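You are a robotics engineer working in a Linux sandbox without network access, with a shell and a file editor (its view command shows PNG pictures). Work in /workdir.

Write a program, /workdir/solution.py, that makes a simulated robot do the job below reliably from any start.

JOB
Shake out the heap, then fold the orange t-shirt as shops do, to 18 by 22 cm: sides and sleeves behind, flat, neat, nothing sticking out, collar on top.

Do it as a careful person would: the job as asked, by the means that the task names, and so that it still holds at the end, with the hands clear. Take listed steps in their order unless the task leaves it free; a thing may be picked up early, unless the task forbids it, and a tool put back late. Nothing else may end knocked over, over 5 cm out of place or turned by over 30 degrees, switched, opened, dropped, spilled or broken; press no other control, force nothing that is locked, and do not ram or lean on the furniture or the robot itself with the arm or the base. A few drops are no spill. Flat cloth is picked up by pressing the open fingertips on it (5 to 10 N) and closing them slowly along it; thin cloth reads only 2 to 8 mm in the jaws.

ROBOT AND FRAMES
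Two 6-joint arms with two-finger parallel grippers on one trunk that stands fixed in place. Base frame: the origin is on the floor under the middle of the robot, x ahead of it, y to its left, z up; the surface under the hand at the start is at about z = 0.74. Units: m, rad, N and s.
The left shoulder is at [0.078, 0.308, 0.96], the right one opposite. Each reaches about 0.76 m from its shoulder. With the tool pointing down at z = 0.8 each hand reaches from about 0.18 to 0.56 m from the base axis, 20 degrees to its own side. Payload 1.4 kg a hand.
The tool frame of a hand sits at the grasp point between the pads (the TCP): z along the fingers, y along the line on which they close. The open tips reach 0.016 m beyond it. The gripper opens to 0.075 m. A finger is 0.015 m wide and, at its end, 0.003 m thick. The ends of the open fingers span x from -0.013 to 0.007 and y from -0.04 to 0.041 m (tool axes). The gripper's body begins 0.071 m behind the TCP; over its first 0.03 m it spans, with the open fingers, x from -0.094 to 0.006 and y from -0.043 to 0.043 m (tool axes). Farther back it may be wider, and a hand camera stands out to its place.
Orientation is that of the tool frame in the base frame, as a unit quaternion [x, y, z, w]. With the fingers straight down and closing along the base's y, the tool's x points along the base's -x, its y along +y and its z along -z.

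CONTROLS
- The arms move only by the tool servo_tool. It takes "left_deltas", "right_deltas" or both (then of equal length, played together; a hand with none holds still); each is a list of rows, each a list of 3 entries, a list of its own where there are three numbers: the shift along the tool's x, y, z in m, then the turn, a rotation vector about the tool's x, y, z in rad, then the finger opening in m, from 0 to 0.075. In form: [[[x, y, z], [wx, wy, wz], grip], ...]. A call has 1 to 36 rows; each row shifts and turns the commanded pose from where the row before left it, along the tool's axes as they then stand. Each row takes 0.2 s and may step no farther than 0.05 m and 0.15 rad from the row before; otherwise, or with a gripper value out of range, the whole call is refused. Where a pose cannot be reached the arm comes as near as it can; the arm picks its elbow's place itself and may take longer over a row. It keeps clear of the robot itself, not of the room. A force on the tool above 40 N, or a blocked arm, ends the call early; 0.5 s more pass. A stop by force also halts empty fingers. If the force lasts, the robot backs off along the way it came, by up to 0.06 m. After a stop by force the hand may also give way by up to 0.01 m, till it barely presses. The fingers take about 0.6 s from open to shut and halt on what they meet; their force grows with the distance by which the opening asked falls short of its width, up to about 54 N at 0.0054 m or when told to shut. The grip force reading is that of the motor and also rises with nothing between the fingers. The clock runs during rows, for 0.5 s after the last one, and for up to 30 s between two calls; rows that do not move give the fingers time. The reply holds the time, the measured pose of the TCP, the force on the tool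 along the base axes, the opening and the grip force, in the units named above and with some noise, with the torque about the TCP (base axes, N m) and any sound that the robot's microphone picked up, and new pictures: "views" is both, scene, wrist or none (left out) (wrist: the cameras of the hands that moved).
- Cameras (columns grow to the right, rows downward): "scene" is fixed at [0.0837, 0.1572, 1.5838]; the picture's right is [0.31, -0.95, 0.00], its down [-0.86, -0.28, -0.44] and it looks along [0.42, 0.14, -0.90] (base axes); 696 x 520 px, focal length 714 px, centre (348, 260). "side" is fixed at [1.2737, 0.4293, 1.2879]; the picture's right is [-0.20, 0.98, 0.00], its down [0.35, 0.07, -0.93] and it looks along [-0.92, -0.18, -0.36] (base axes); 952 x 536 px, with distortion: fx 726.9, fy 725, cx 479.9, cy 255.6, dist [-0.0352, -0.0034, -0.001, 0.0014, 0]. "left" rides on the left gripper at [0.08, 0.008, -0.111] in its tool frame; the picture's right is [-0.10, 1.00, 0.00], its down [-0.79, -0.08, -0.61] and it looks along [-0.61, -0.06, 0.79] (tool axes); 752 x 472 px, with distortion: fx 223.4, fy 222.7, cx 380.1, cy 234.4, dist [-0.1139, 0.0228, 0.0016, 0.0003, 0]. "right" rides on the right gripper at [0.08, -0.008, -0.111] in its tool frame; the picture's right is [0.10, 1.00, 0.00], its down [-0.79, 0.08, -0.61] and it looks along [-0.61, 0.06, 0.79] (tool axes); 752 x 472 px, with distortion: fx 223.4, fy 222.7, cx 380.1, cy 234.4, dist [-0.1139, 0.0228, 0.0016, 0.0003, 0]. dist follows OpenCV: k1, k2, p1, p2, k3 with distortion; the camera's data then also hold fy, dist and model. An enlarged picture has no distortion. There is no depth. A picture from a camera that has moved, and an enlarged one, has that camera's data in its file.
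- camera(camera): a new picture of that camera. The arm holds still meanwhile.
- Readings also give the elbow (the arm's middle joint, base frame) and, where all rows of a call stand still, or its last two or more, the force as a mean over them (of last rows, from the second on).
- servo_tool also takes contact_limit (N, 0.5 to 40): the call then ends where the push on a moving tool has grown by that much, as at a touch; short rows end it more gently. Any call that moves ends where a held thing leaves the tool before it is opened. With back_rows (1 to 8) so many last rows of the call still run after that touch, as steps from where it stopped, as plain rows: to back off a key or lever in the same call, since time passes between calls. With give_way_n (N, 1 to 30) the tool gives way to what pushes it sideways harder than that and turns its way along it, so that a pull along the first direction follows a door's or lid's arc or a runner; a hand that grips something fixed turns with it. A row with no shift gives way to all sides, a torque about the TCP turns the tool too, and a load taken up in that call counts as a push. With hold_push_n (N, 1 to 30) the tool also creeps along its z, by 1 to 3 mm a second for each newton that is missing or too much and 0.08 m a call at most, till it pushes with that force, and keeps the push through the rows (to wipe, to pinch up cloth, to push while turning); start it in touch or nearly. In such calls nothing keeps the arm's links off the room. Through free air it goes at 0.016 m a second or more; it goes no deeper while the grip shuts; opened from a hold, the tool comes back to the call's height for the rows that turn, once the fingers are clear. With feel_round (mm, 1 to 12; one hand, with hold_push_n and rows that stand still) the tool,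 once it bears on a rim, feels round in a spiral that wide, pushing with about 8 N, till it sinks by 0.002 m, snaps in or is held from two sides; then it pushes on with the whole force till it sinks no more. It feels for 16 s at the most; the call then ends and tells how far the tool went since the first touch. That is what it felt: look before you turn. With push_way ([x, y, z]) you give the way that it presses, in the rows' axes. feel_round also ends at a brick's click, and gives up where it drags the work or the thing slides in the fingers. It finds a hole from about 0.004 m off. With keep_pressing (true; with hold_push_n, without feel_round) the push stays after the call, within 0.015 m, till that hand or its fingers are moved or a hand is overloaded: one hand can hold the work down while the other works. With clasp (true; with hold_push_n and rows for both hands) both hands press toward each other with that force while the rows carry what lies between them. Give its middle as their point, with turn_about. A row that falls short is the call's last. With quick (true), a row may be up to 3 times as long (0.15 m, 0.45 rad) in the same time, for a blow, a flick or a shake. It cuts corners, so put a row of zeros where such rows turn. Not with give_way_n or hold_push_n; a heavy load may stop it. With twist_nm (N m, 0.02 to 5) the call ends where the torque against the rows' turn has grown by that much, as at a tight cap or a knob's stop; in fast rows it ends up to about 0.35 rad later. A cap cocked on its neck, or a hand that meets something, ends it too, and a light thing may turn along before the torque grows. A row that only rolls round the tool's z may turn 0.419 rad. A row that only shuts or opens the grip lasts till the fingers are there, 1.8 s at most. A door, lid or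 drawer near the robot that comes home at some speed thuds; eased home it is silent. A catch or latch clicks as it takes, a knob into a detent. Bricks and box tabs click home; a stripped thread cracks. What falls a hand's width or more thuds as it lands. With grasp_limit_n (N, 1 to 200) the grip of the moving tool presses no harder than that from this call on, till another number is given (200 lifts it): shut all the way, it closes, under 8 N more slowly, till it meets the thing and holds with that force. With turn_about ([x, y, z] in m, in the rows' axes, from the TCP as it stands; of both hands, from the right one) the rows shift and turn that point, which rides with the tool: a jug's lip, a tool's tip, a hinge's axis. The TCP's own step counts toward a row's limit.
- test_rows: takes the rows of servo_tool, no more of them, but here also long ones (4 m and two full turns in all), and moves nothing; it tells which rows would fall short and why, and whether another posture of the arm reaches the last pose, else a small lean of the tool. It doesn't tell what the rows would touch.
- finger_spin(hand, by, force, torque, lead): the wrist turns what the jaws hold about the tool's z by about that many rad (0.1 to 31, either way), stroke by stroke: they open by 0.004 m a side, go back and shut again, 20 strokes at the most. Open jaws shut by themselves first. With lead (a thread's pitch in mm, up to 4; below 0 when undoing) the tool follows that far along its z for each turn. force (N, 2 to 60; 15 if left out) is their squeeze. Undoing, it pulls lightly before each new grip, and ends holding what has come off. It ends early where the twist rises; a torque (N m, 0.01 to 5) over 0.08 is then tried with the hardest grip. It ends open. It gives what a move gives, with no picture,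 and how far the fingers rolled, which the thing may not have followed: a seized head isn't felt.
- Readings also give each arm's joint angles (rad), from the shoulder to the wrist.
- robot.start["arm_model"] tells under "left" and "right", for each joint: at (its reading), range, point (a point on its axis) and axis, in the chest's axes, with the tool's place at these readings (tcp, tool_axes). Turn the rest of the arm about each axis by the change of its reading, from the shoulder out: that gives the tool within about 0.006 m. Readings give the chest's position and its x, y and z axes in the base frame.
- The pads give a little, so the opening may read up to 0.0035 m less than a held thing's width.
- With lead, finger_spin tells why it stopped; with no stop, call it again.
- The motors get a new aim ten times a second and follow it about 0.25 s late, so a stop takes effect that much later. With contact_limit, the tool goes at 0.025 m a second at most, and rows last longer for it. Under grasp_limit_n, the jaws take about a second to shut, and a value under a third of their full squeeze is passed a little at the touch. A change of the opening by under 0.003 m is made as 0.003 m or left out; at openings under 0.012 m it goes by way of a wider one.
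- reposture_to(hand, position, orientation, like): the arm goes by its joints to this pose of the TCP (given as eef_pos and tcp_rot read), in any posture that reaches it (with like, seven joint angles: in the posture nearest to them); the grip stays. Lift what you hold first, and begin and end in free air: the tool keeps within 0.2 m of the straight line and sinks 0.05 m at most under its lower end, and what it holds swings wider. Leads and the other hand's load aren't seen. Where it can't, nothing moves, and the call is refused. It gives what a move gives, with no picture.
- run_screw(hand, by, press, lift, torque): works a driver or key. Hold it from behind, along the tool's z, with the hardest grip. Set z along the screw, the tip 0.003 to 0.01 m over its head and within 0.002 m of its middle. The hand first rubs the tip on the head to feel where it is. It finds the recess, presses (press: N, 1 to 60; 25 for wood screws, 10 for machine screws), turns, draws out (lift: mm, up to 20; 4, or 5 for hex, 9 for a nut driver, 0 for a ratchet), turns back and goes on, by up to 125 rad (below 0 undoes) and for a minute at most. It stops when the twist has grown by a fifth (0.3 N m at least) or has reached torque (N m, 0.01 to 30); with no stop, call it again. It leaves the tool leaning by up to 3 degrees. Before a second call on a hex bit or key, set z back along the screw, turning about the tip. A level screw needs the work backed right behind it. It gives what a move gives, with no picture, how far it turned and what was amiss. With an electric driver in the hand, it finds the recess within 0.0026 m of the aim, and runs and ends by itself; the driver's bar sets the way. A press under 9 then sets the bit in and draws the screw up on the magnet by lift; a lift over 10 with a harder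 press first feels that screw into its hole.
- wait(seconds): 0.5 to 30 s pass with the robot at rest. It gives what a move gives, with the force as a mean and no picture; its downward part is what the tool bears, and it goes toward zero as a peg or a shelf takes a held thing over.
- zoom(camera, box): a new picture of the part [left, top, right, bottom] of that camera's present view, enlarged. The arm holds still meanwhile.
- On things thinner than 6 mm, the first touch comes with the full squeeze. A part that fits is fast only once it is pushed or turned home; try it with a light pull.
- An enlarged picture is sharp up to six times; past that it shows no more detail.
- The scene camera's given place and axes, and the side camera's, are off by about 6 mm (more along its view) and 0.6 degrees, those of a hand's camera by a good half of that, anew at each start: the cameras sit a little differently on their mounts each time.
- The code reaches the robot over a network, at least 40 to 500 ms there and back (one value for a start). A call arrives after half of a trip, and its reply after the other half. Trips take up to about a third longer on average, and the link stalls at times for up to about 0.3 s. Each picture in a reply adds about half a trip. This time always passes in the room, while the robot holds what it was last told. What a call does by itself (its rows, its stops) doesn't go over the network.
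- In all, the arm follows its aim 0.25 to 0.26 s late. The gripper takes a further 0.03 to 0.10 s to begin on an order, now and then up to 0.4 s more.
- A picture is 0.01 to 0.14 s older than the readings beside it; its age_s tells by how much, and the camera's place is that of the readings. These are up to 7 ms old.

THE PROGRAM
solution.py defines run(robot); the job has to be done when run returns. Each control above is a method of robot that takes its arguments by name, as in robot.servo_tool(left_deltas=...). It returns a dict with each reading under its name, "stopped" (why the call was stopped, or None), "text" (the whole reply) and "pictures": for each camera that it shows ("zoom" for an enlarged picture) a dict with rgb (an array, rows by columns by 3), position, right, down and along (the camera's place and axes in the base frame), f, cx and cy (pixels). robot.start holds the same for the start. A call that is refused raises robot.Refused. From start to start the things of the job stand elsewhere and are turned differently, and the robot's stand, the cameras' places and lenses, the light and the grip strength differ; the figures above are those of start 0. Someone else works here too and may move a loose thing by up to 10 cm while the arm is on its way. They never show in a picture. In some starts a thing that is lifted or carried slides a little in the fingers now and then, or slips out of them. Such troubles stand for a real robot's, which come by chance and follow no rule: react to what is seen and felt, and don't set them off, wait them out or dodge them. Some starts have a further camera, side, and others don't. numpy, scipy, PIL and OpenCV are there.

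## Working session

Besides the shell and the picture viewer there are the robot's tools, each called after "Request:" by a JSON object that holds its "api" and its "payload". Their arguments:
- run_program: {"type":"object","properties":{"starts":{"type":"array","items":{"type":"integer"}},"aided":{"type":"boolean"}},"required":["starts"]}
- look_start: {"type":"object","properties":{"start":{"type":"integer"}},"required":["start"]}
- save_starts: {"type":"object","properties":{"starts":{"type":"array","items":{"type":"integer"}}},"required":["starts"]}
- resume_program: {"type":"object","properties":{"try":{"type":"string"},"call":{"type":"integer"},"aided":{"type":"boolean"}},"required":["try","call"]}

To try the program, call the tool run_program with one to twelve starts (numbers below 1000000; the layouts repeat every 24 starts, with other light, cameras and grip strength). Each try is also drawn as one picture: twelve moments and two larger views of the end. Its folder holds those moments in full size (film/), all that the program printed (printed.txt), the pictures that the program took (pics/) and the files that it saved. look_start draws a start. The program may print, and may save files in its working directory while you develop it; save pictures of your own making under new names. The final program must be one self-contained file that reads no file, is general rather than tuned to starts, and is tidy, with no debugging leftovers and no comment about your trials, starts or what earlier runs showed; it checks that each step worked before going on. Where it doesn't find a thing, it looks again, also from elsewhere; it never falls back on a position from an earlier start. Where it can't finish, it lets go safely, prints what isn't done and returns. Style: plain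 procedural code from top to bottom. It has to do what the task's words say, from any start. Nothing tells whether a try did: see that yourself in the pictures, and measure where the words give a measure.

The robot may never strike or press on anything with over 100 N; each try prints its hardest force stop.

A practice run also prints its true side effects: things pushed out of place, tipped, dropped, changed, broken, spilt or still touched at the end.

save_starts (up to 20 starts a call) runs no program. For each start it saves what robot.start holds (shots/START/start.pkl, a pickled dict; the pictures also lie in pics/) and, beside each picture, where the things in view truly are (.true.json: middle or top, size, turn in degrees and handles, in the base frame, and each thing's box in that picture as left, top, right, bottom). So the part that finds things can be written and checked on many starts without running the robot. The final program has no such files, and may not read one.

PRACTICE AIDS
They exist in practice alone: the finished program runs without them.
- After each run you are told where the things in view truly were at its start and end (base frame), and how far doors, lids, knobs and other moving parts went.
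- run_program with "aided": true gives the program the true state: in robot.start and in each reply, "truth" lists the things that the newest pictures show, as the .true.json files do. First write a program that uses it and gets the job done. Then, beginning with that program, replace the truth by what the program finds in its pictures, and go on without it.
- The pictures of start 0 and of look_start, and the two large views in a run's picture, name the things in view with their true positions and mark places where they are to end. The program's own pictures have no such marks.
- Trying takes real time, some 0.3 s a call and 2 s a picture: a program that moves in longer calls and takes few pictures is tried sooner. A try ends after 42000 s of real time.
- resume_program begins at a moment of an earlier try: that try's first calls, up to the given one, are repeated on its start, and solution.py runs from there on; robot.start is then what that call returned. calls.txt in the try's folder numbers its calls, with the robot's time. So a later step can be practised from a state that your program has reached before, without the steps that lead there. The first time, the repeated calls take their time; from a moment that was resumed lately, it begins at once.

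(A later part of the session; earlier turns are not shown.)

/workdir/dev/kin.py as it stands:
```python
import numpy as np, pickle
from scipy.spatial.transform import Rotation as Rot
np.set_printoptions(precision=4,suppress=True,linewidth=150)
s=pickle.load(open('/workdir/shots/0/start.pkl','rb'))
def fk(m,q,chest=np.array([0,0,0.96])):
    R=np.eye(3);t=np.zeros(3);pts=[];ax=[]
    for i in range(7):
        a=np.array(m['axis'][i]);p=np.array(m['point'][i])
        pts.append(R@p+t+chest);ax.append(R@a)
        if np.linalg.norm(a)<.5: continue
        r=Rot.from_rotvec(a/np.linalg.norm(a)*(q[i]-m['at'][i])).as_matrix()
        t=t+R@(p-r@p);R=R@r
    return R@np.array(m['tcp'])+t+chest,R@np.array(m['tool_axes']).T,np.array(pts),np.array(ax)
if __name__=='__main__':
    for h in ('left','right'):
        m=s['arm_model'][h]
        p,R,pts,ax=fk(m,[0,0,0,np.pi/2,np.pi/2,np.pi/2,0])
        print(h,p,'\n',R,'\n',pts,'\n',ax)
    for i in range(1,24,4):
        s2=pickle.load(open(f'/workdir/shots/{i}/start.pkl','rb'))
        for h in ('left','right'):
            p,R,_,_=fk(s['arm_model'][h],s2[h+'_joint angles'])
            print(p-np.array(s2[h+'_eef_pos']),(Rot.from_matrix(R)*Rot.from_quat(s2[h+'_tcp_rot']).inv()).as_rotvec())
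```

View /workdir/view/a.png

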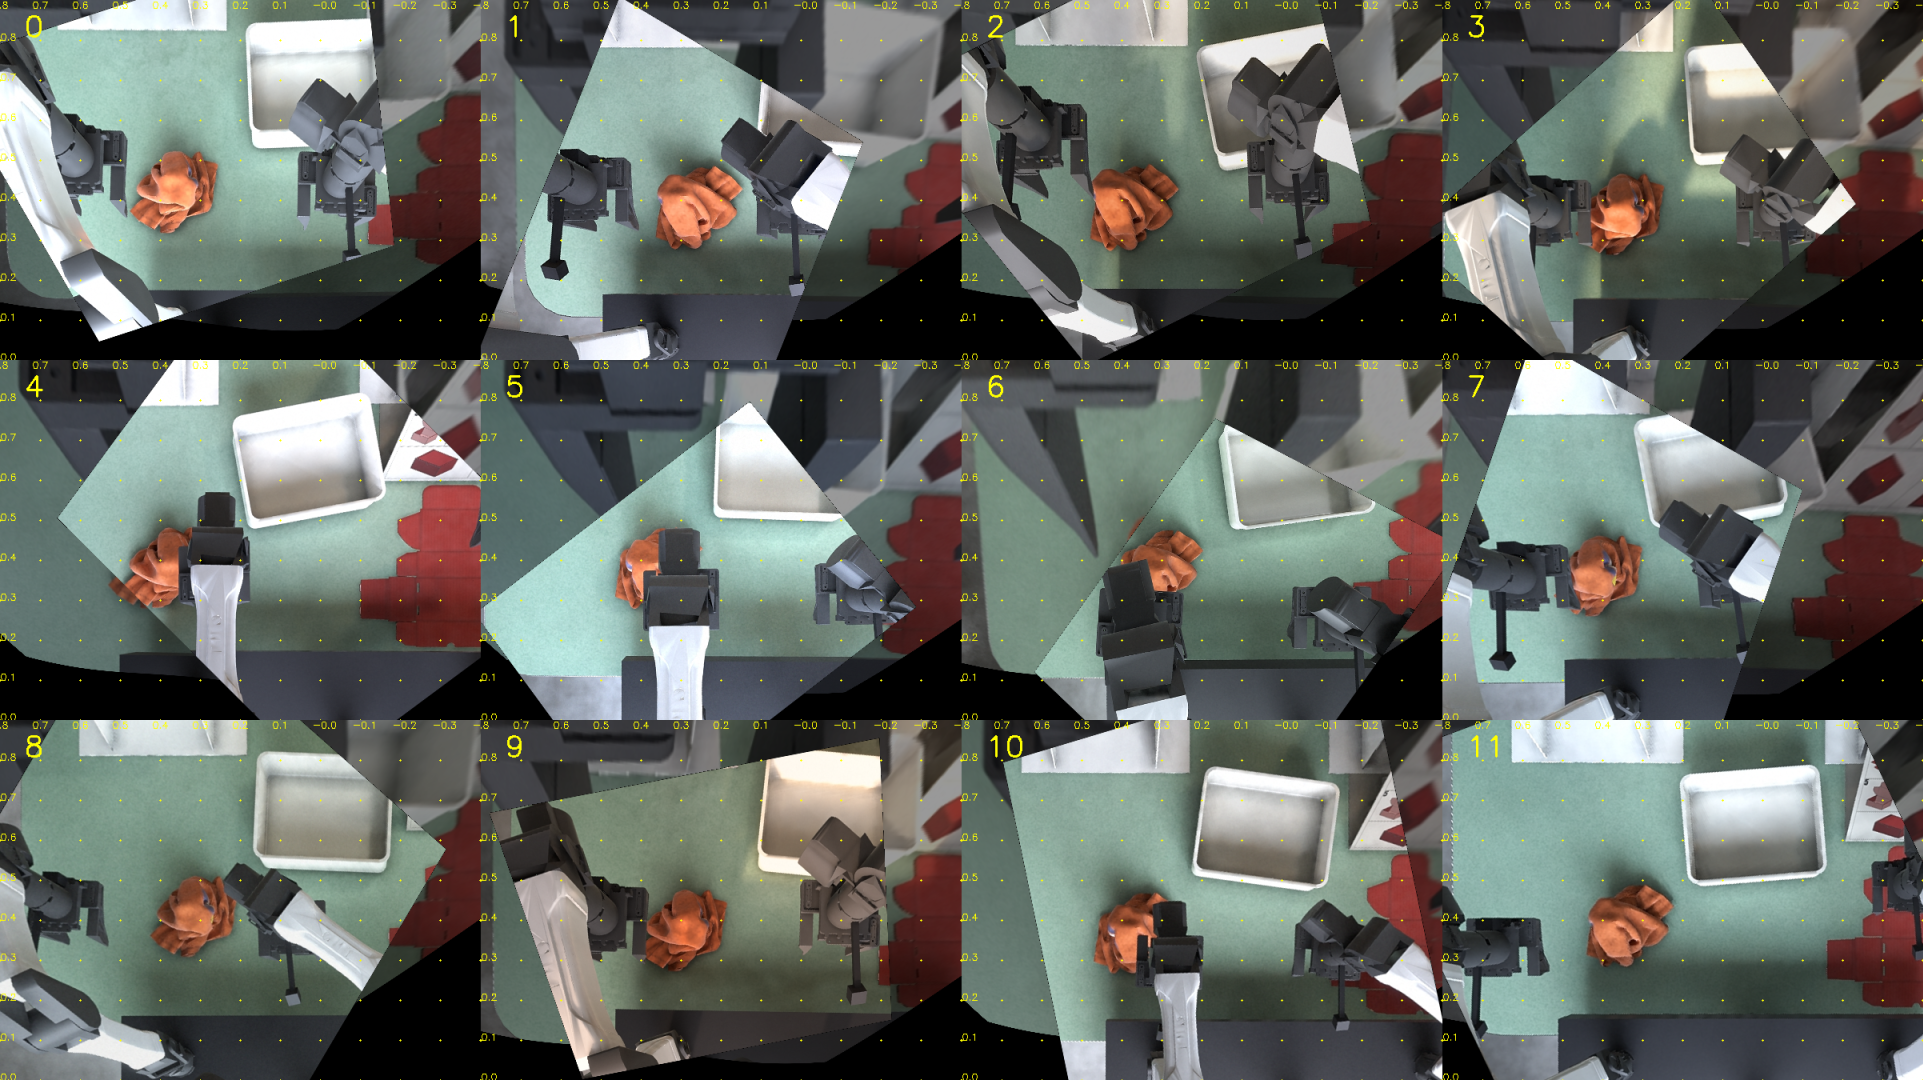

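View /workdir/view/b.png

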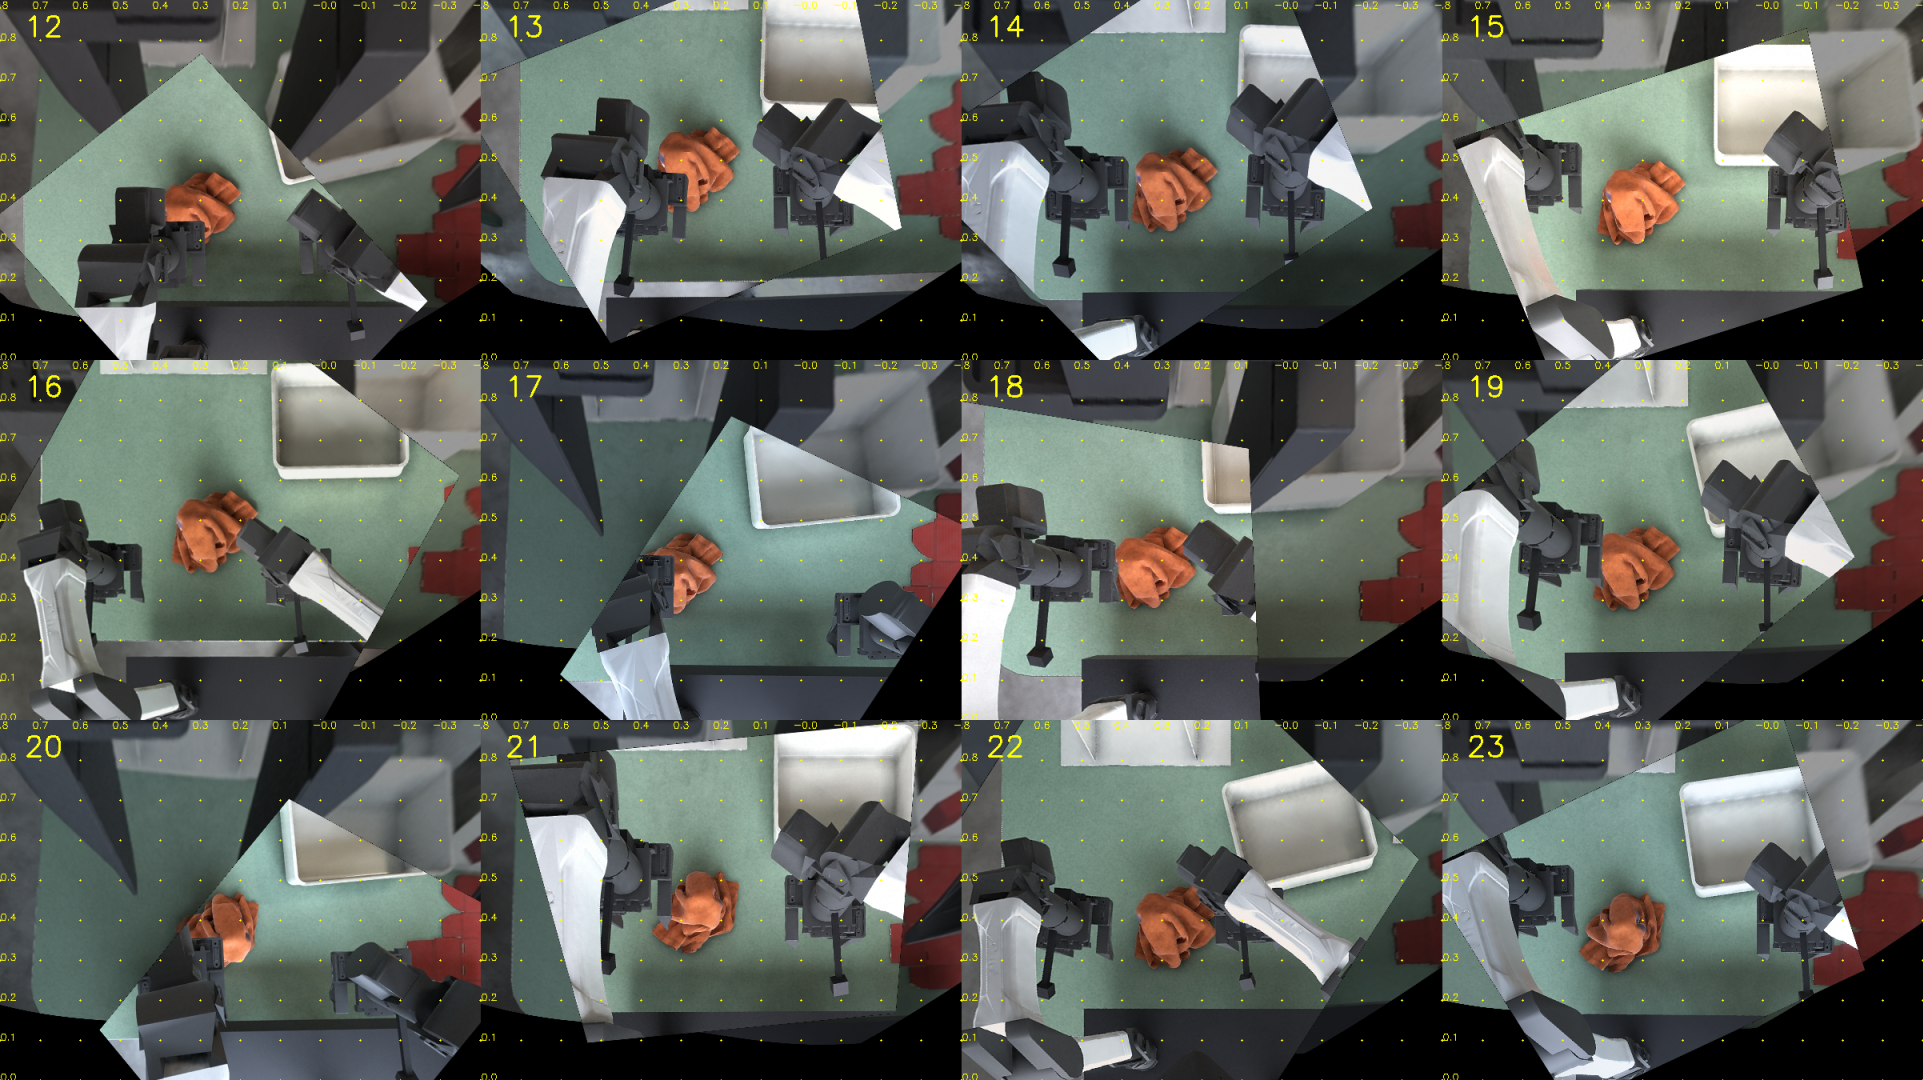

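```bash
cd /workdir/dev; cat > lib0.py <<'E'
import numpy as np, time, os, json, cv2, pickle
from scipy.spatial.transform import Rotation as Rot
np.set_printoptions(precision=4,suppress=True,linewidth=150)
HANDS=('left','right')
BASE={'left':np.array([0.06,0.3]),'right':np.array([0.06,-0.3])}
CMD={}; LAST={}
TABLE=0.74
def down(yaw=0,tilt=0,roll=0):
    return (Rot.from_euler('z',yaw)*Rot.from_euler('y',np.pi-tilt)*Rot.from_euler('z',roll)).as_matrix()
def radial(h,p): return np.arctan2(p[1]-BASE[h][1],p[0]-BASE[h][0])
def ik(hand,p,R):
    x,y,z=R.T; W=p-0.166*z-0.044*x
    az=radial(hand,W); r=np.linalg.norm(W[:2]-BASE[hand])
    e=np.array([np.cos(az),np.sin(az),0]); n=np.array([-e[1],e[0],0])
    side=np.arcsin(np.clip(z@n,-1,1)); pitch=np.arctan2(z@e,-z[2])
    r4=r-0.074*np.sin(pitch)-0.02; h4=W[2]+0.074*np.cos(pitch)-0.96; d=np.hypot(r4,h4)
    L1,L2=0.264,0.2522
    dd=np.clip(d,0.02,L1+L2-1e-6)
    q2=np.arctan2(r4,h4)-np.arccos((L1*L1+dd*dd-L2*L2)/(2*L1*dd))
    q3=np.pi-np.arccos((L1*L1+L2*L2-dd*dd)/(2*L1*L2))+0.240
    q4=np.pi-pitch-q2-q3
    x0=-e*np.cos(pitch)-np.array([0,0,np.sin(pitch)])
    q6=np.arctan2(-x0@y,x0@x)
    margin=min((0.508-d)*10,1.536-abs(q4),1.45-abs(side),2.05-abs(q6),3.05-q3,2.05-q2,q2+1.5,2.5-abs(az))
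    return margin,np.array([az,q2,q3,q4,side,q6])
def leg(state,p,R,g,n):
    p0,R0,g0=state; rv=Rot.from_matrix(R0.T@R).as_rotvec(); rows=[]; Rk=R0; dR=Rot.from_rotvec(rv/n).as_matrix()
    for k in range(n):
        rows.append([list(map(float,Rk.T@(p-p0)/n)),list(map(float,rv/n)),float(np.clip(g0+(g-g0)*(k+1)/n,0,0.075))])
        Rk=Rk@dR
    return rows
def go(robot,*ways,views='none',step=0.045,turn=0.14,tag='',**kw):
    """ways: dicts hand->(p,R,g) with None for unchanged, optional n"""
    hands=[h for h in HANDS if any(h in w for w in ways)]
    rows={h:[] for h in hands}
    for w in ways:
        tg={}
        for h in hands:
            t=w.get(h,(None,None,None)); tg[h]=tuple(CMD[h][i] if t[i] is None else (np.array(t[i],float) if i<2 else t[i]) for i in range(3))
            m,q=ik(h,tg[h][0],tg[h][1])
            if m<0 and h in w: print('   !! reach',h,tg[h][0],m,q)
        n=w.get('n',1)
        for h,(p,R,g) in tg.items():
            n=max(n,int(np.ceil(np.linalg.norm(p-CMD[h][0])/w.get('step',step)-1e-6)),int(np.ceil(Rot.from_matrix(CMD[h][1].T@R).magnitude()/turn-1e-6)))
        for h in hands: rows[h]+=leg(CMD[h],*tg[h],n); CMD[h]=tg[h]
    N=len(rows[hands[0]])
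    for i in range(0,N,36):
        t=time.time()
        r=robot.servo_tool(views=views if i+36>=N else 'none',**{h+'_deltas':rows[h][i:i+36] for h in hands},**kw)
        print(f'[{tag}] rows',N,'t',r['t'],'real',round(time.time()-t,1),r['stopped'] or '', [l for l in r['text'].split('\n') if not l.startswith(('left','right','chest','t:'))] or '')
    LAST.update(r)
    for h in hands: print('    ',h,CMD[h][0],'err',np.array(r[h+'_eef_pos'])-CMD[h][0],np.round((Rot.from_quat(r[h+'_tcp_rot'])*Rot.from_matrix(CMD[h][1]).inv()).as_rotvec(),3),'F',r[h+'_ft_force'],r[h+'_width'],r[h+'_finger_force'])
    if r['stopped']: sync(r,hands)
    return r
def sync(r,hands=HANDS):
    for h in hands:
        g=CMD[h][2] if h in CMD else (r[h+'_width'] if r[h+'_finger_force']<20 else 0.0)
        CMD[h]=(np.array(r[h+'_eef_pos']),Rot.from_quat(r[h+'_tcp_rot']).as_matrix(),min(g,0.075))
    LAST.update(r)
def shirt(r):
    x=[x for x in r.get('truth',[]) if 'shirt' in x['name']]
    if x: print('   truth',{k:x[0][k] for k in ('own_corners','neck','lies_open','top_z','centre')})
    return x[0] if x else None
def startno():
    return int(os.getcwd().split('start')[-1].split('_')[0])
E
cat > exp2.py <<'E'
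def best(h,p,tilts,yaw=None):
    yaw=radial(h,p) if yaw is None else yaw
    for t in tilts:
        if ik(h,np.array(p),down(yaw,t))[0]>0.05: return down(yaw,t)
    print('no pose',h,p); return down(yaw,tilts[0])
def hangpose(h,p): return (np.array(p,float),best(h,p,np.arange(0.3,2.2,0.1)),None)
def lookat(h,p):
    q=np.array([0.24,-0.13 if h=='right' else 0.3,1.0])
    return (q,best(h,q,np.arange(1.1,0,-0.1),radial(h,p)),0.075)
def shake(robot,h,amp=0.06,n=3):
    p=CMD[h][0].copy(); ways=[]
    for k in range(n): ways+=[{h:(p-[0,0,amp],None,None)},{h:(p,None,None)}]
    go(robot,*ways,step=0.14,quick=True,tag='shake')
def see(robot):
    robot.camera(camera='side')
    for c in ('scene','left','right'):
        r=robot.camera(camera=c); x=shirt(r)
        if x: out=x
    return out
def airgrab(robot,h,idx):
    x=see(robot); p=np.array(x['own_corners'][idx]); p[2]+=0.012
    R=best(h,p,np.arange(1.4,0.3,-0.1))
    go(robot,{h:(p-0.08*R[:,2],R,0.075)},tag='pre',views='wrist')
    go(robot,{h:(p+0.005*R[:,2],R,0.075)},tag='in',views='wrist')
    go(robot,{h:(None,None,0.0),'n':3},tag='close',views='wrist')
def pinch(robot,h,xy,R,g=0.05,depth=0.006):
    p=np.array([xy[0],xy[1],TABLE])-0.016*R[:,2]
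    go(robot,{h:(p+[0,0,0.06],R,g)},tag='above',views='wrist')
    go(robot,{h:(p+[0,0,0.01],R,g)},{h:(p-[0,0,depth],R,g),'n':2},tag='press',views='wrist')
    go(robot,{h:(None,None,0.0),'n':5},tag='close',views='wrist')
def run(robot):
    s=robot.start; sync(s); n=startno(); x=shirt(s); c=np.array(x['centre'])
    if n==1:
        go(robot,{'left':([0.2,0.55,0.98],down(1.0),0.075),'right':([0.3,-0.05,0.80],down(0.8),0.075)},views='both')
        for h,xy,tilt in (('right',(0.3,-0.05),0),('right',(0.2,0.1),0.3),('right',(0.42,-0.08),0.6),('left',(0.25,0.55),0),('left',(0.62,0.45),0.5)):
            R=down(radial(h,xy),tilt); p=np.array([xy[0],xy[1],TABLE])-0.016*R[:,2]
            go(robot,{h:(p+[0,0,0.12],R,0.05)},views='both',tag='above')
            for dz in (0.015,0.005,0.0,-0.005,-0.01,-0.015,-0.02): 
                r=go(robot,{h:(p+[0,0,dz],R,0.05)},tag=f'dz {dz}',views='wrist' if dz==-0.01 else 'none')
            robot.camera(camera='side')
            go(robot,{h:(p+[0,0,0.12],R,0.05)})
        go(robot,{'left':([0.3,0.3,1.0],down(0,0.6),0.075)},views='both')
        print(robot.zoom(camera='left',box=[276,160,476,310])['text'])
        return
    go(robot,{'left':([c[0],c[1],0.93],down(0),0.075),'right':lookat('right',(0.35,0.1))},{'left':([c[0],c[1],0.81],None,None)},{'left':(None,None,0),'n':3})
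    if n==0:
        go(robot,{'left':([c[0],c[1],1.0],None,None)},{'left':hangpose('left',[0.38,0.1,1.25])})
        shake(robot,'left')
        x=see(robot); k=2+int(x['own_corners'][3][2]<x['own_corners'][2][2])
        airgrab(robot,'right',k)
        p,R,g=CMD['left']
        go(robot,{'right':(CMD['right'][0]+[0,-0.12,0.1],None,None)},{'left':(None,None,0.075),'n':3},{'left':lookat('left',(0.4,0.0)),'right':hangpose('right',[0.38,0.02,1.40])})
        shake(robot,'right')
        go(robot,{'right':(None,None,None),'n':3})
        airgrab(robot,'left',5-k)
        go(robot,{'left':hangpose('left',[0.4,0.32,1.25]),'right':hangpose('right',[0.4,-0.15,1.25])},views='both')
        see(robot)
    else:
        go(robot,{'left':([c[0],c[1],1.0],None,None)},{'left':hangpose('left',[0.34,0.08,1.2])})
        shake(robot,'left')
        go(robot,{'left':hangpose('left',[0.34,0.08,1.04])},{'left':([0.34,0.40,0.79],down(0.3,0),None)},views='both')
        x=see(robot)
        P=np.array(x['own_corners']); k=int(np.argmin(P[:,1])); xy=P[k,:2]+[0,0.015]
        pinch(robot,'right',xy,best('right',[xy[0],xy[1],0.756],np.arange(0,1,0.1)))
        go(robot,{'left':(None,None,0.075),'n':3},{'left':([0.3,0.45,1.0],down(0.3,0.4),None),'right':(CMD['right'][0]+[0,0,0.15],None,None)},{'right':hangpose('right',[0.34,0.15,1.38])})
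        shake(robot,'right')
        see(robot)
        go(robot,{'right':hangpose('right',[0.34,0.24,1.2])},{'right':([0.34,-0.12,0.79],down(0.6,0),None)},views='both')
        see(robot)
E
cat lib0.py exp2.py > ../solution.py
python3 - <<'E'
exec(open('lib0.py').read())
from kin import fk,s
rng=np.random.default_rng(0)
for h in HANDS:
    for k in range(3):
        q=rng.uniform([-1,-0.5,0,0.6,-1,0.8,-2],[1,1.2,0,2.5,1.4,2.2,2])
        p,R,_,_=fk(s['arm_model'][h],q); print(q[[0,1,3,4,5,6]],*ik(h,p,R))
for z in (0.756,0.85,1.0,1.1,1.2,1.3,1.4,1.45):
    print(z)
    for t in (-0.3,0,0.3,0.6,0.9,1.2,1.5,1.8):
        rr=[r for r in np.arange(0.05,0.8,0.01) if ik('left',np.array([0.06+r,0.3,z]),down(0,t))[0]>0.02]
        if rr: print('   ',t,round(rr[0],2),round(rr[-1],2),end=';')
    print()
E
```

```text
[ 0.2739 -0.0414  0.6314  0.9518  2.0779  0.4265] 0.015843192408400153 [-0.2736 -0.0401  0.6301  0.952   0.5066 -0.4265]
[ 0.459   0.4242  2.1501 -0.9934  2.0004 -1.8657] 0.18431813178978573 [-0.4585  0.425   2.1484 -0.9924  0.429   1.8657]
[ 0.4593 -0.2014  1.6288 -0.2807  1.3918 -1.8867] 0.16335478433575812 [-0.4592 -0.1999  1.6266 -0.2799 -0.1792  1.8866]
[-0.7514  0.6401  1.7692 -0.0792  2.1961  1.9233] 0.1271528518079792 [-0.7519  0.641   1.7685 -0.0794 -0.6249  1.9228]
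[ 0.3711  0.6058  1.339  -0.6758  1.8101  0.1014] 0.673988461563389 [ 0.371   0.607   1.3364 -0.6742 -0.2391  0.1014]
[-0.3795  0.3259  2.3747 -0.1413  1.6001 -0.7125] 0.6763900297922234 [-0.3793  0.3275  2.3736 -0.1415 -0.0294 -0.7124]
0.756
    -0.3 0.05 0.41;    0 0.06 0.48;    0.3 0.14 0.55;    0.6 0.21 0.62;    0.9 0.27 0.68;    1.2 0.41 0.72;    1.5 0.56 0.74;    1.8 0.66 0.72;
0.85
    -0.3 0.05 0.38;    0 0.05 0.46;    0.3 0.05 0.53;    0.6 0.1 0.61;    0.9 0.24 0.68;    1.2 0.32 0.73;    1.5 0.49 0.75;    1.8 0.64 0.75;
1.0
    0 0.11 0.34;    0.3 0.07 0.46;    0.6 0.06 0.55;    0.9 0.11 0.63;    1.2 0.18 0.7;    1.5 0.24 0.75;    1.8 0.49 0.76;
1.1
    0.6 0.11 0.47;    0.9 0.11 0.56;    1.2 0.14 0.65;    1.5 0.18 0.72;    1.8 0.24 0.75;
1.2
    0.9 0.13 0.45;    1.2 0.14 0.57;    1.5 0.17 0.66;    1.8 0.18 0.71;
1.3
    1.2 0.14 0.42;    1.5 0.17 0.56;    1.8 0.18 0.64;
1.4
    1.5 0.19 0.32;    1.8 0.18 0.53;
1.45
    1.8 0.18 0.42;
```

Request:
{"api": "run_program", "payload": {"starts": [0,1,2], "aided": true}}

```text
start 0: the program ran to its end; ended at 44 s after 29 calls; force stops 2, the hardest at 50 N; side effects: boat tee is still touched; picture: runs/005_start0/film.png
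truly, at the start (base frame, m): orange t-shirt middle [0.417, 0.351, 0.772], its own corners (two of the hem, then the upper outer ends) [[0.496, 0.355, 0.741], [0.424, 0.346, 0.741], [0.368, 0.449, 0.741], [0.472, 0.274, 0.741]], the middle of its top edge [0.333, 0.373, 0.745], 20% lying open; red mailer left inner wall middle [0.34, -0.158, 0.741], turned to 0.0 degrees (shut 90.0, open 0.0); red mailer left wall top middle [0.34, -0.193, 0.741], turned to 0.0 degrees (shut 90.0, open 0.0); red mailer left outer wall middle [0.34, -0.229, 0.741], turned to -0.0 degrees (shut 90.0, open 0.0); red mailer left front ear middle [0.255, -0.241, 0.741], turned to -0.0 degrees (shut 90.0, open 0.0); red mailer left back ear middle [0.425, -0.241, 0.741], turned to 0.0 degrees (shut 90.0, open 0.0); red mailer left lid wing middle [0.511, -0.249, 0.741], turned to 0.0 degrees (shut 90.0, open 0.0); enamel basin middle [0.654, 0.015, 0.78], turned -88.0 degrees; red mailer front wall middle [0.254, -0.35, 0.741], turned to 0.0 degrees (shut 90.0, open 0.0)
truly, at the end (base frame, m): orange t-shirt middle [0.403, 0.312, 1.109], its own corners (two of the hem, then the upper outer ends) [[0.428, 0.356, 1.066], [0.404, 0.316, 1.117], [0.294, 0.37, 1.026], [0.463, 0.338, 0.956]], the middle of its top edge [0.402, 0.307, 0.979], 13% lying open
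truly, parts that move: red mailer left inner wall turns from 90 (shut) to 0 (open) degrees: 0 at the start, 0 to 0 on the way, 0 at the end; red mailer left wall top turns from 90 (shut) to 0 (open) degrees: 0 at the start, 0 to 0 on the way, 0 at the end; red mailer left outer wall turns from 90 (shut) to 0 (open) degrees: -0 at the start, -0 to -0 on the way, -0 at the end; red mailer left front ear turns from 90 (shut) to 0 (open) degrees: -0 at the start, -0 to -0 on the way, -0 at the end; red mailer left back ear turns from 90 (shut) to 0 (open) degrees: 0 at the start, 0 to 0 on the way, 0 at the end; red mailer left lid wing turns from 90 (shut) to 0 (open) degrees: 0 at the start, 0 to 0 on the way, 0 at the end; red mailer front wall turns from 90 (shut) to 0 (open) degrees: 0 at the start, 0 to 0 on the way, 0 at the end; red mailer back wall turns from 90 (shut) to 0 (open) degrees: -0 at the start, -0 to -0 on the way, -0 at the end
: [0.43, 0.083, 0.764]}
   truth {'own_corners': [[0.491, 0.108, 0.741], [0.443, 0.072, 0.741], [0.345, 0.156, 0.741], [0.499, 0.056, 0.741]], 'neck': [0.405, 0.072, 0.743], 'lies_open': 0.2, 'top_z': 0.814, 'centre': [0.43, 0.083, 0.764]}
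   !! reach left [0.4316 0.0934 0.7744] -0.0591245811882648 [-0.5073  0.8571  2.5796 -1.5951  0.     -0.    ]
[pre] rows 9 t 32.4 real 36.3 stopped in row 9 (left hand): the force on the tool passed its limit at 40 N (the readings are from after the stop); the commanded pose is now the measured one ['stops so far: 1, the hardest at 40 N', 'stopped in row 9 (left hand): the force on the tool passed its limit at 40 N (the readings are from after the stop); the commanded pose is now the measured one']
     left [0.4316 0.0934 0.7744] err [-0.0174  0.0247  0.0308] [ 0.015  0.015 -0.018] F [0.6, -0.1, 2.2] 0.0748 0.1
[in] rows 3 t 33.4 real 31.5 stopped in row 2 (left hand): the force on the tool passed its limit at 50 N (the readings are from after the stop); the commanded pose is now the measured one ['stops so far: 2, the hardest at 50 N', 'stopped in row 2 (left hand): the force on the tool passed its limit at 50 N (the readings are from after the stop); the commanded pose is now the measured one']
     left [0.5032 0.0537 0.7517] err [-0.0875  0.0641  0.05  ] [ 0.033  0.029 -0.013] F [-1.1, -0.3, 2.8] 0.0748 0.0
[close] rows 3 t 39.9 real 220.6  ['stops so far: 2, the hardest at 50 N']
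     left [0.4157 0.1178 0.8017] err [ 0.     -0.0001  0.0001] [-0.    -0.002  0.   ] F [0.1, 0.3, 2.3] 0.0064 19.5
[] rows 11 t 42.8 real 80.2  ['stops so far: 2, the hardest at 50 N']
     left [0.4  0.32 1.25] err [-0.0009 -0.0031 -0.0014] [-0.001 -0.007 -0.015] F [0.5, 0.7, -0.3] 0.0064 19.8
     right [ 0.4  -0.15  1.25] err [ 0.0003 -0.0022  0.0049] [ 0.006 -0.012 -0.005] F [0.6, 0.0, 1.2] 0.0 41.9
   truth {'own_corners': [[0.428, 0.358, 1.067], [0.404, 0.317, 1.117], [0.29, 0.365, 1.027], [0.473, 0.336, 0.956]], 'neck': [0.403, 0.311, 0.979], 'lies_open': 0.13, 'top_z': 1.26, 'centre': [0.403, 0.313, 1.109]}
   truth {'own_corners': [[0.429, 0.359, 1.067], [0.404, 0.318, 1.117], [0.288, 0.372, 1.03], [0.473, 0.345, 0.957]], 'neck': [0.4, 0.316, 0.979], 'lies_open': 0.13, 'top_z': 1.26, 'centre': [0.403, 0.315, 1.109]}
   truth {'own_corners': [[0.428, 0.358, 1.066], [0.404, 0.317, 1.117], [0.292, 0.372, 1.028], [0.465, 0.343, 0.956]], 'neck': [0.401, 0.311, 0.979], 'lies_open': 0.13, 'top_z': 1.26, 'centre': [0.403, 0.314, 1.109]}

start 1: the program ran to its end; ended at 64 s after 53 calls; force stops 0; side effects: none; picture: runs/005_start1/film.png
truly, at the start (base frame, m): orange t-shirt middle [0.373, 0.269, 0.772], its own corners (two of the hem, then the upper outer ends) [[0.294, 0.265, 0.741], [0.366, 0.274, 0.741], [0.422, 0.171, 0.741], [0.318, 0.346, 0.741]], the middle of its top edge [0.457, 0.247, 0.745], 21% lying open; red mailer left inner wall middle [0.29, -0.258, 0.741], turned to 0.0 degrees (shut 90.0, open 0.0); red mailer left wall top middle [0.29, -0.293, 0.741], turned to 0.0 degrees (shut 90.0, open 0.0); red mailer left outer wall middle [0.29, -0.329, 0.741], turned to -0.0 degrees (shut 90.0, open 0.0); enamel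 basin middle [0.627, -0.062, 0.78], turned -95.0 degrees; red mailer left front ear middle [0.205, -0.341, 0.741], turned to -0.0 degrees (shut 90.0, open 0.0); red mailer left back ear middle [0.375, -0.341, 0.741], turned to 0.0 degrees (shut 90.0, open 0.0)
truly, at the end (base frame, m): orange t-shirt middle [0.373, 0.269, 0.772], its own corners (two of the hem, then the upper outer ends) [[0.294, 0.265, 0.741], [0.366, 0.274, 0.741], [0.422, 0.171, 0.741], [0.318, 0.346, 0.741]], the middle of its top edge [0.457, 0.247, 0.745], 21% lying open; enamel basin middle [0.627, -0.062, 0.78], turned -95.0 degrees; red mailer left inner wall middle [0.29, -0.258, 0.741], turned to 0.0 degrees (shut 90.0, open 0.0); red mailer left wall top middle [0.29, -0.293, 0.741], turned to 0.0 degrees (shut 90.0, open 0.0); red mailer left back ear middle [0.375, -0.341, 0.741], turned to 0.0 degrees (shut 90.0, open 0.0); red mailer left lid wing middle [0.461, -0.349, 0.741], turned to 0.0 degrees (shut 90.0, open 0.0); red mailer left outer wall middle [0.29, -0.329, 0.741], turned to -0.0 degrees (shut 90.0, open 0.0); red mailer left front ear middle [0.205, -0.341, 0.741], turned to -0.0 degrees (shut 90.0, open 0.0); red mailer back wall middle [0.377, -0.45, 0.741], turned to -0.0 degrees (shut 90.0, open 0.0); red mailer lid middle [0.461, -0.45, 0.741], turned to -0.0 degrees (shut 90.0, open 0.0); red mailer middle [0.29, -0.45, 0.741], turned -90.0 degrees
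truly, parts that move: red mailer left inner wall turns from 90 (shut) to 0 (open) degrees: 0 at the start, 0 to 0 on the way, 0 at the end; red mailer left wall top turns from 90 (shut) to 0 (open) degrees: 0 at the start, 0 to 0 on the way, 0 at the end; red mailer left outer wall turns from 90 (shut) to 0 (open) degrees: -0 at the start, -0 to -0 on the way, -0 at the end; red mailer left front ear turns from 90 (shut) to 0 (open) degrees: -0 at the start, -0 to -0 on the way, -0 at the end; red mailer left back ear turns from 90 (shut) to 0 (open) degrees: 0 at the start, 0 to 0 on the way, 0 at the end; red mailer left lid wing turns from 90 (shut) to 0 (open) degrees: 0 at the start, 0 to 0 on the way, 0 at the end; red mailer back wall turns from 90 (shut) to 0 (open) degrees: -0 at the start, -0 to -0 on the way, -0 at the end; red mailer front wall turns from 90 (shut) to 0 (open) degrees: 0 at the start, 0 to 0 on the way, 0 at the end
  left [0.25  0.55  0.761] err [0.0001 0.001  0.0014] [ 0.002 -0.004 -0.001] F [0.3, -0.6, 1.3] 0.0502 0.2
[dz 0.0] rows 1 t 41.7 real 1.6  
     left [0.25  0.55  0.756] err [0.0006 0.0012 0.0027] [-0.001 -0.003  0.001] F [-0.7, -0.4, 3.2] 0.0502 0.1
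[dz -0.005] rows 1 t 42.7 real 1.5  
     left [0.25  0.55  0.751] err [0.0004 0.0015 0.0072] [ 0.002 -0.004  0.001] F [-0.5, 0.5, 4.5] 0.0502 0.1
[dz -0.01] rows 1 t 43.6 real 3.2  
     left [0.25  0.55  0.746] err [0.0006 0.0016 0.0119] [ 0.002 -0.004 -0.001] F [-0.1, -1.5, 8.3] 0.0502 0.0
[dz -0.015] rows 1 t 44.8 real 1.8  
     left [0.25  0.55  0.741] err [0.0002 0.0019 0.0164] [ 0.002 -0.004  0.001] F [-0.7, -0.3, 11.5] 0.0502 0.2
[dz -0.02] rows 1 t 45.8 real 1.3  
     left [0.25  0.55  0.736] err [0.0003 0.0019 0.0215] [ 0.004 -0.003  0.001] F [-0.9, -2.3, 13.7] 0.0502 0.1
[] rows 4 t 47.8 real 2.3  
     left [0.25  0.55  0.876] err [-0.002  -0.0021 -0.004 ] [-0.008  0.007  0.002] F [0.1, -0.6, -1.8] 0.0502 0.0
[above] rows 9 t 50.4 real 5.0  
     left [0.6126 0.448  0.874 ] err [-0.001   0.0013  0.0004] [-0.002 -0.004  0.007] F [-0.3, -0.2, 0.3] 0.0502 0.0
[dz 0.015] rows 3 t 52.0 real 2.2  
     left [0.6126 0.448  0.769 ] err [0.0016 0.0016 0.0044] [-0.001 -0.006  0.005] F [1.4, 0.3, 1.3] 0.0502 0.0
[dz 0.005] rows 1 t 53.0 real 1.3  
     left [0.6126 0.448  0.759 ] err [0.0009 0.0011 0.0051] [-0.003 -0.004  0.004] F [-0.3, -0.1, 1.3] 0.0505 0.4
[dz 0.0] rows 1 t 54.0 real 1.5  
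     left [0.6126 0.448  0.754 ] err [0.0008 0.0012 0.0097] [-0.003 -0.004  0.004] F [-3.3, -1.2, 2.9] 0.0502 0.1
[dz -0.005] rows 1 t 55.0 real 1.3  
     left [0.6126 0.448  0.749 ] err [0.0005 0.0017 0.0138] [-0.002 -0.002  0.005] F [-8.4, -2.2, 5.2] 0.0502 0.1
[dz -0.01] rows 1 t 56.0 real 2.6  
     left [0.6126 0.448  0.744 ] err [0.0007 0.0015 0.0187] [ 0.002 -0.001  0.006] F [-2.5, -1.3, 6.6] 0.0502 0.0
[dz -0.015] rows 1 t 57.1 real 1.9  
     left [0.6126 0.448  0.739 ] err [0.0005 0.0014 0.0232] [0.002 0.001 0.006] F [-7.2, -2.1, 8.4] 0.0502 0.1
[dz -0.02] rows 1 t 58.1 real 1.5  
     left [0.6126 0.448  0.734 ] err [0.0005 0.0018 0.028 ] [ 0.002 -0.001  0.006] F [-4.6, -1.6, 8.5] 0.0502 0.1
[] rows 4 t 60.1 real 2.2  
     left [0.6126 0.448  0.874 ] err [-0.0007  0.0012 -0.0032] [0.004 0.003 0.006] F [-3.2, -1.1, -1.1] 0.0502 0.0
[] rows 9 t 62.7 real 5.0  
     left [0.3 0.3 1. ] err [0.0031 0.0014 0.0007] [ 0.001 -0.003  0.004] F [1.1, 1.5, 0.0] 0.0751 0.1
3.02 times; it has an f, cx and cy of its own

start 2: the program ran to its end; ended at 37 s after 22 calls; force stops 0; side effects: boat tee is still touched; picture: runs/005_start2/film.png
truly, at the start (base frame, m): orange t-shirt middle [0.373, 0.369, 0.772], its own corners (two of the hem, then the upper outer ends) [[0.294, 0.365, 0.741], [0.366, 0.374, 0.741], [0.422, 0.271, 0.741], [0.318, 0.446, 0.741]], the middle of its top edge [0.457, 0.347, 0.745], 21% lying open; red mailer left inner wall middle [0.29, -0.158, 0.741], turned to 0.0 degrees (shut 90.0, open 0.0); red mailer left wall top middle [0.29, -0.193, 0.741], turned to 0.0 degrees (shut 90.0, open 0.0); red mailer left outer wall middle [0.29, -0.229, 0.741], turned to -0.0 degrees (shut 90.0, open 0.0); red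 mailer left front ear middle [0.205, -0.241, 0.741], turned to -0.0 degrees (shut 90.0, open 0.0); red mailer left back ear middle [0.375, -0.241, 0.741], turned to 0.0 degrees (shut 90.0, open 0.0); enamel basin middle [0.61, 0.02, 0.78], turned -79.0 degrees; red mailer left lid wing middle [0.461, -0.249, 0.741], turned to 0.0 degrees (shut 90.0, open 0.0); red mailer middle [0.29, -0.35, 0.741], turned -90.0 degrees; red mailer front wall middle [0.204, -0.35, 0.741], turned to 0.0 degrees (shut 90.0, open 0.0)
truly, at the end (base frame, m): orange t-shirt middle [0.345, 0.129, 0.761], its own corners (two of the hem, then the upper outer ends) [[0.378, 0.224, 0.796], [0.286, 0.251, 0.742], [0.408, 0.307, 0.741], [0.331, -0.123, 0.786]], the middle of its top edge [0.399, 0.109, 0.753], 33% lying open; red mailer left inner wall middle [0.29, -0.158, 0.741], turned to 0.0 degrees (shut 90.0, open 0.0); red mailer left wall top middle [0.29, -0.193, 0.741], turned to 0.0 degrees (shut 90.0, open 0.0); red mailer left outer wall middle [0.29, -0.229, 0.741], turned to -0.0 degrees (shut 90.0, open 0.0); red mailer left back ear middle [0.375, -0.241, 0.741], turned to 0.0 degrees (shut 90.0, open 0.0); red mailer left lid wing middle [0.461, -0.249, 0.741], turned to 0.0 degrees (shut 90.0, open 0.0); red mailer left front ear middle [0.205, -0.241, 0.741], turned to -0.0 degrees (shut 90.0, open 0.0); red mailer back wall middle [0.377, -0.35, 0.741], turned to -0.0 degrees (shut 90.0, open 0.0); red mailer middle [0.29, -0.35, 0.741], turned -90.0 degrees; red mailer lid middle [0.461, -0.35, 0.741], turned to -0.0 degrees (shut 90.0, open 0.0); red mailer front wall middle [0.204, -0.35, 0.741], turned to 0.0 degrees (shut 90.0, open 0.0); enamel basin middle [0.61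, 0.02, 0.78], turned -79.0 degrees; red mailer tuck flap middle [0.543, -0.35, 0.741], turned to -0.0 degrees (shut 90.0, open 0.0); red mailer right back ear middle [0.375, -0.459, 0.741], turned to 0.0 degrees (shut 90.0, open 0.0); red mailer right lid wing middle [0.461, -0.451, 0.741], turned to 0.0 degrees (shut 90.0, open 0.0); red mailer right outer wall middle [0.29, -0.471, 0.741], turned to -0.0 degrees (shut 90.0, open 0.0)
truly, parts that move: red mailer left inner wall turns from 90 (shut) to 0 (open) degrees: 0 at the start, 0 to 0 on the way, 0 at the end; red mailer left wall top turns from 90 (shut) to 0 (open) degrees: 0 at the start, 0 to 0 on the way, 0 at the end; red mailer left outer wall turns from 90 (shut) to 0 (open) degrees: -0 at the start, -0 to -0 on the way, -0 at the end; red mailer left front ear turns from 90 (shut) to 0 (open) degrees: -0 at the start, -0 to -0 on the way, -0 at the end; red mailer left back ear turns from 90 (shut) to 0 (open) degrees: 0 at the start, 0 to 0 on the way, 0 at the end; red mailer left lid wing turns from 90 (shut) to 0 (open) degrees: 0 at the start, 0 to 0 on the way, 0 at the end; red mailer front wall turns from 90 (shut) to 0 (open) degrees: 0 at the start, 0 to 0 on the way, 0 at the end; red mailer back wall turns from 90 (shut) to 0 (open) degrees: -0 at the start, -0 to -0 on the way, -0 at the end
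.189, 0.775], 'lies_open': 0.27, 'top_z': 0.818, 'centre': [0.339, 0.307, 0.761]}
[above] rows 9 t 16.7 real 48.4  
     right [0.281  0.1857 0.8153] err [-0.0004 -0.0033 -0.0003] [-0.002  0.001 -0.005] F [-2.2, -5.9, -0.8] 0.0499 0.0
[press] rows 4 t 18.1 real 31.5  
     right [0.281  0.1857 0.7493] err [0.0012 0.0027 0.0141] [ 0.017 -0.006 -0.003] F [-0.2, -1.3, 2.6] 0.0499 0.1
[close] rows 5 t 25.4 real 218.4  
     right [0.281  0.1857 0.7493] err [0.0002 0.0062 0.0141] [ 0.029 -0.004  0.001] F [-0.3, -2.4, 3.0] 0.0037 21.0
   !! reach right [0.281  0.1857 0.8993] -0.09628748731167147 [ 1.1437  1.2105  0.2439  1.3872 -0.      0.    ]
[] rows 19 t 30.4 real 127.6  
     left [0.3  0.45 1.  ] err [ 0.0019 -0.001  -0.0041] [-0.001  0.005  0.003] F [0.5, 0.0, -0.1] 0.0747 0.1
     right [0.34 0.15 1.38] err [-0.0007 -0.0037 -0.0045] [-0.02   0.016  0.002] F [-2.1, -3.7, -5.6] 0.0037 20.6
[shake] rows 6 t 32.1 real 39.4  
     right [0.34 0.15 1.38] err [ 0.0002 -0.0003 -0.0102] [-0.022  0.017  0.003] F [-1.9, -1.3, -3.6] 0.0037 20.4
   truth {'own_corners': [[0.397, 0.251, 1.082], [0.296, 0.172, 0.915], [0.409, 0.214, 0.948], [0.342, 0.159, 1.36]], 'neck': [0.378, 0.122, 1.182], 'lies_open': 0.12, 'top_z': 1.397, 'centre': [0.349, 0.184, 1.142]}
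   truth {'own_corners': [[0.396, 0.252, 1.081], [0.296, 0.171, 0.914], [0.411, 0.212, 0.947], [0.342, 0.159, 1.36]], 'neck': [0.383, 0.121, 1.183], 'lies_open': 0.12, 'top_z': 1.397, 'centre': [0.349, 0.183, 1.142]}
   truth {'own_corners': [[0.396, 0.245, 1.08], [0.294, 0.168, 0.914], [0.414, 0.212, 0.947], [0.342, 0.159, 1.36]], 'neck': [0.387, 0.119, 1.184], 'lies_open': 0.13, 'top_z': 1.397, 'centre': [0.349, 0.182, 1.142]}
[] rows 18 t 36.7 real 93.3  
     right [ 0.34 -0.12  0.79] err [0.0007 0.0034 0.0027] [ 0.013 -0.009  0.001] F [-3.0, -0.7, 1.0] 0.0037 20.5
   truth {'own_corners': [[0.377, 0.224, 0.796], [0.286, 0.251, 0.742], [0.408, 0.307, 0.741], [0.331, -0.123, 0.786]], 'neck': [0.399, 0.109, 0.753], 'lies_open': 0.33, 'top_z': 0.798, 'centre': [0.344, 0.129, 0.761]}
   truth {'own_corners': [[0.378, 0.224, 0.796], [0.286, 0.251, 0.742], [0.408, 0.307, 0.741], [0.331, -0.123, 0.786]], 'neck': [0.399, 0.109, 0.753], 'lies_open': 0.33, 'top_z': 0.798, 'centre': [0.345, 0.129, 0.761]}
   truth {'own_corners': [[0.377, 0.224, 0.796], [0.286, 0.251, 0.742], [0.408, 0.307, 0.741], [0.331, -0.123, 0.786]], 'neck': [0.399, 0.109, 0.753], 'lies_open': 0.33, 'top_z': 0.798, 'centre': [0.344, 0.129, 0.761]}
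```

```bash
ls /workdir/runs
```

```text
002_start1
004_start0
005_start0
005_start1
005_start2
```

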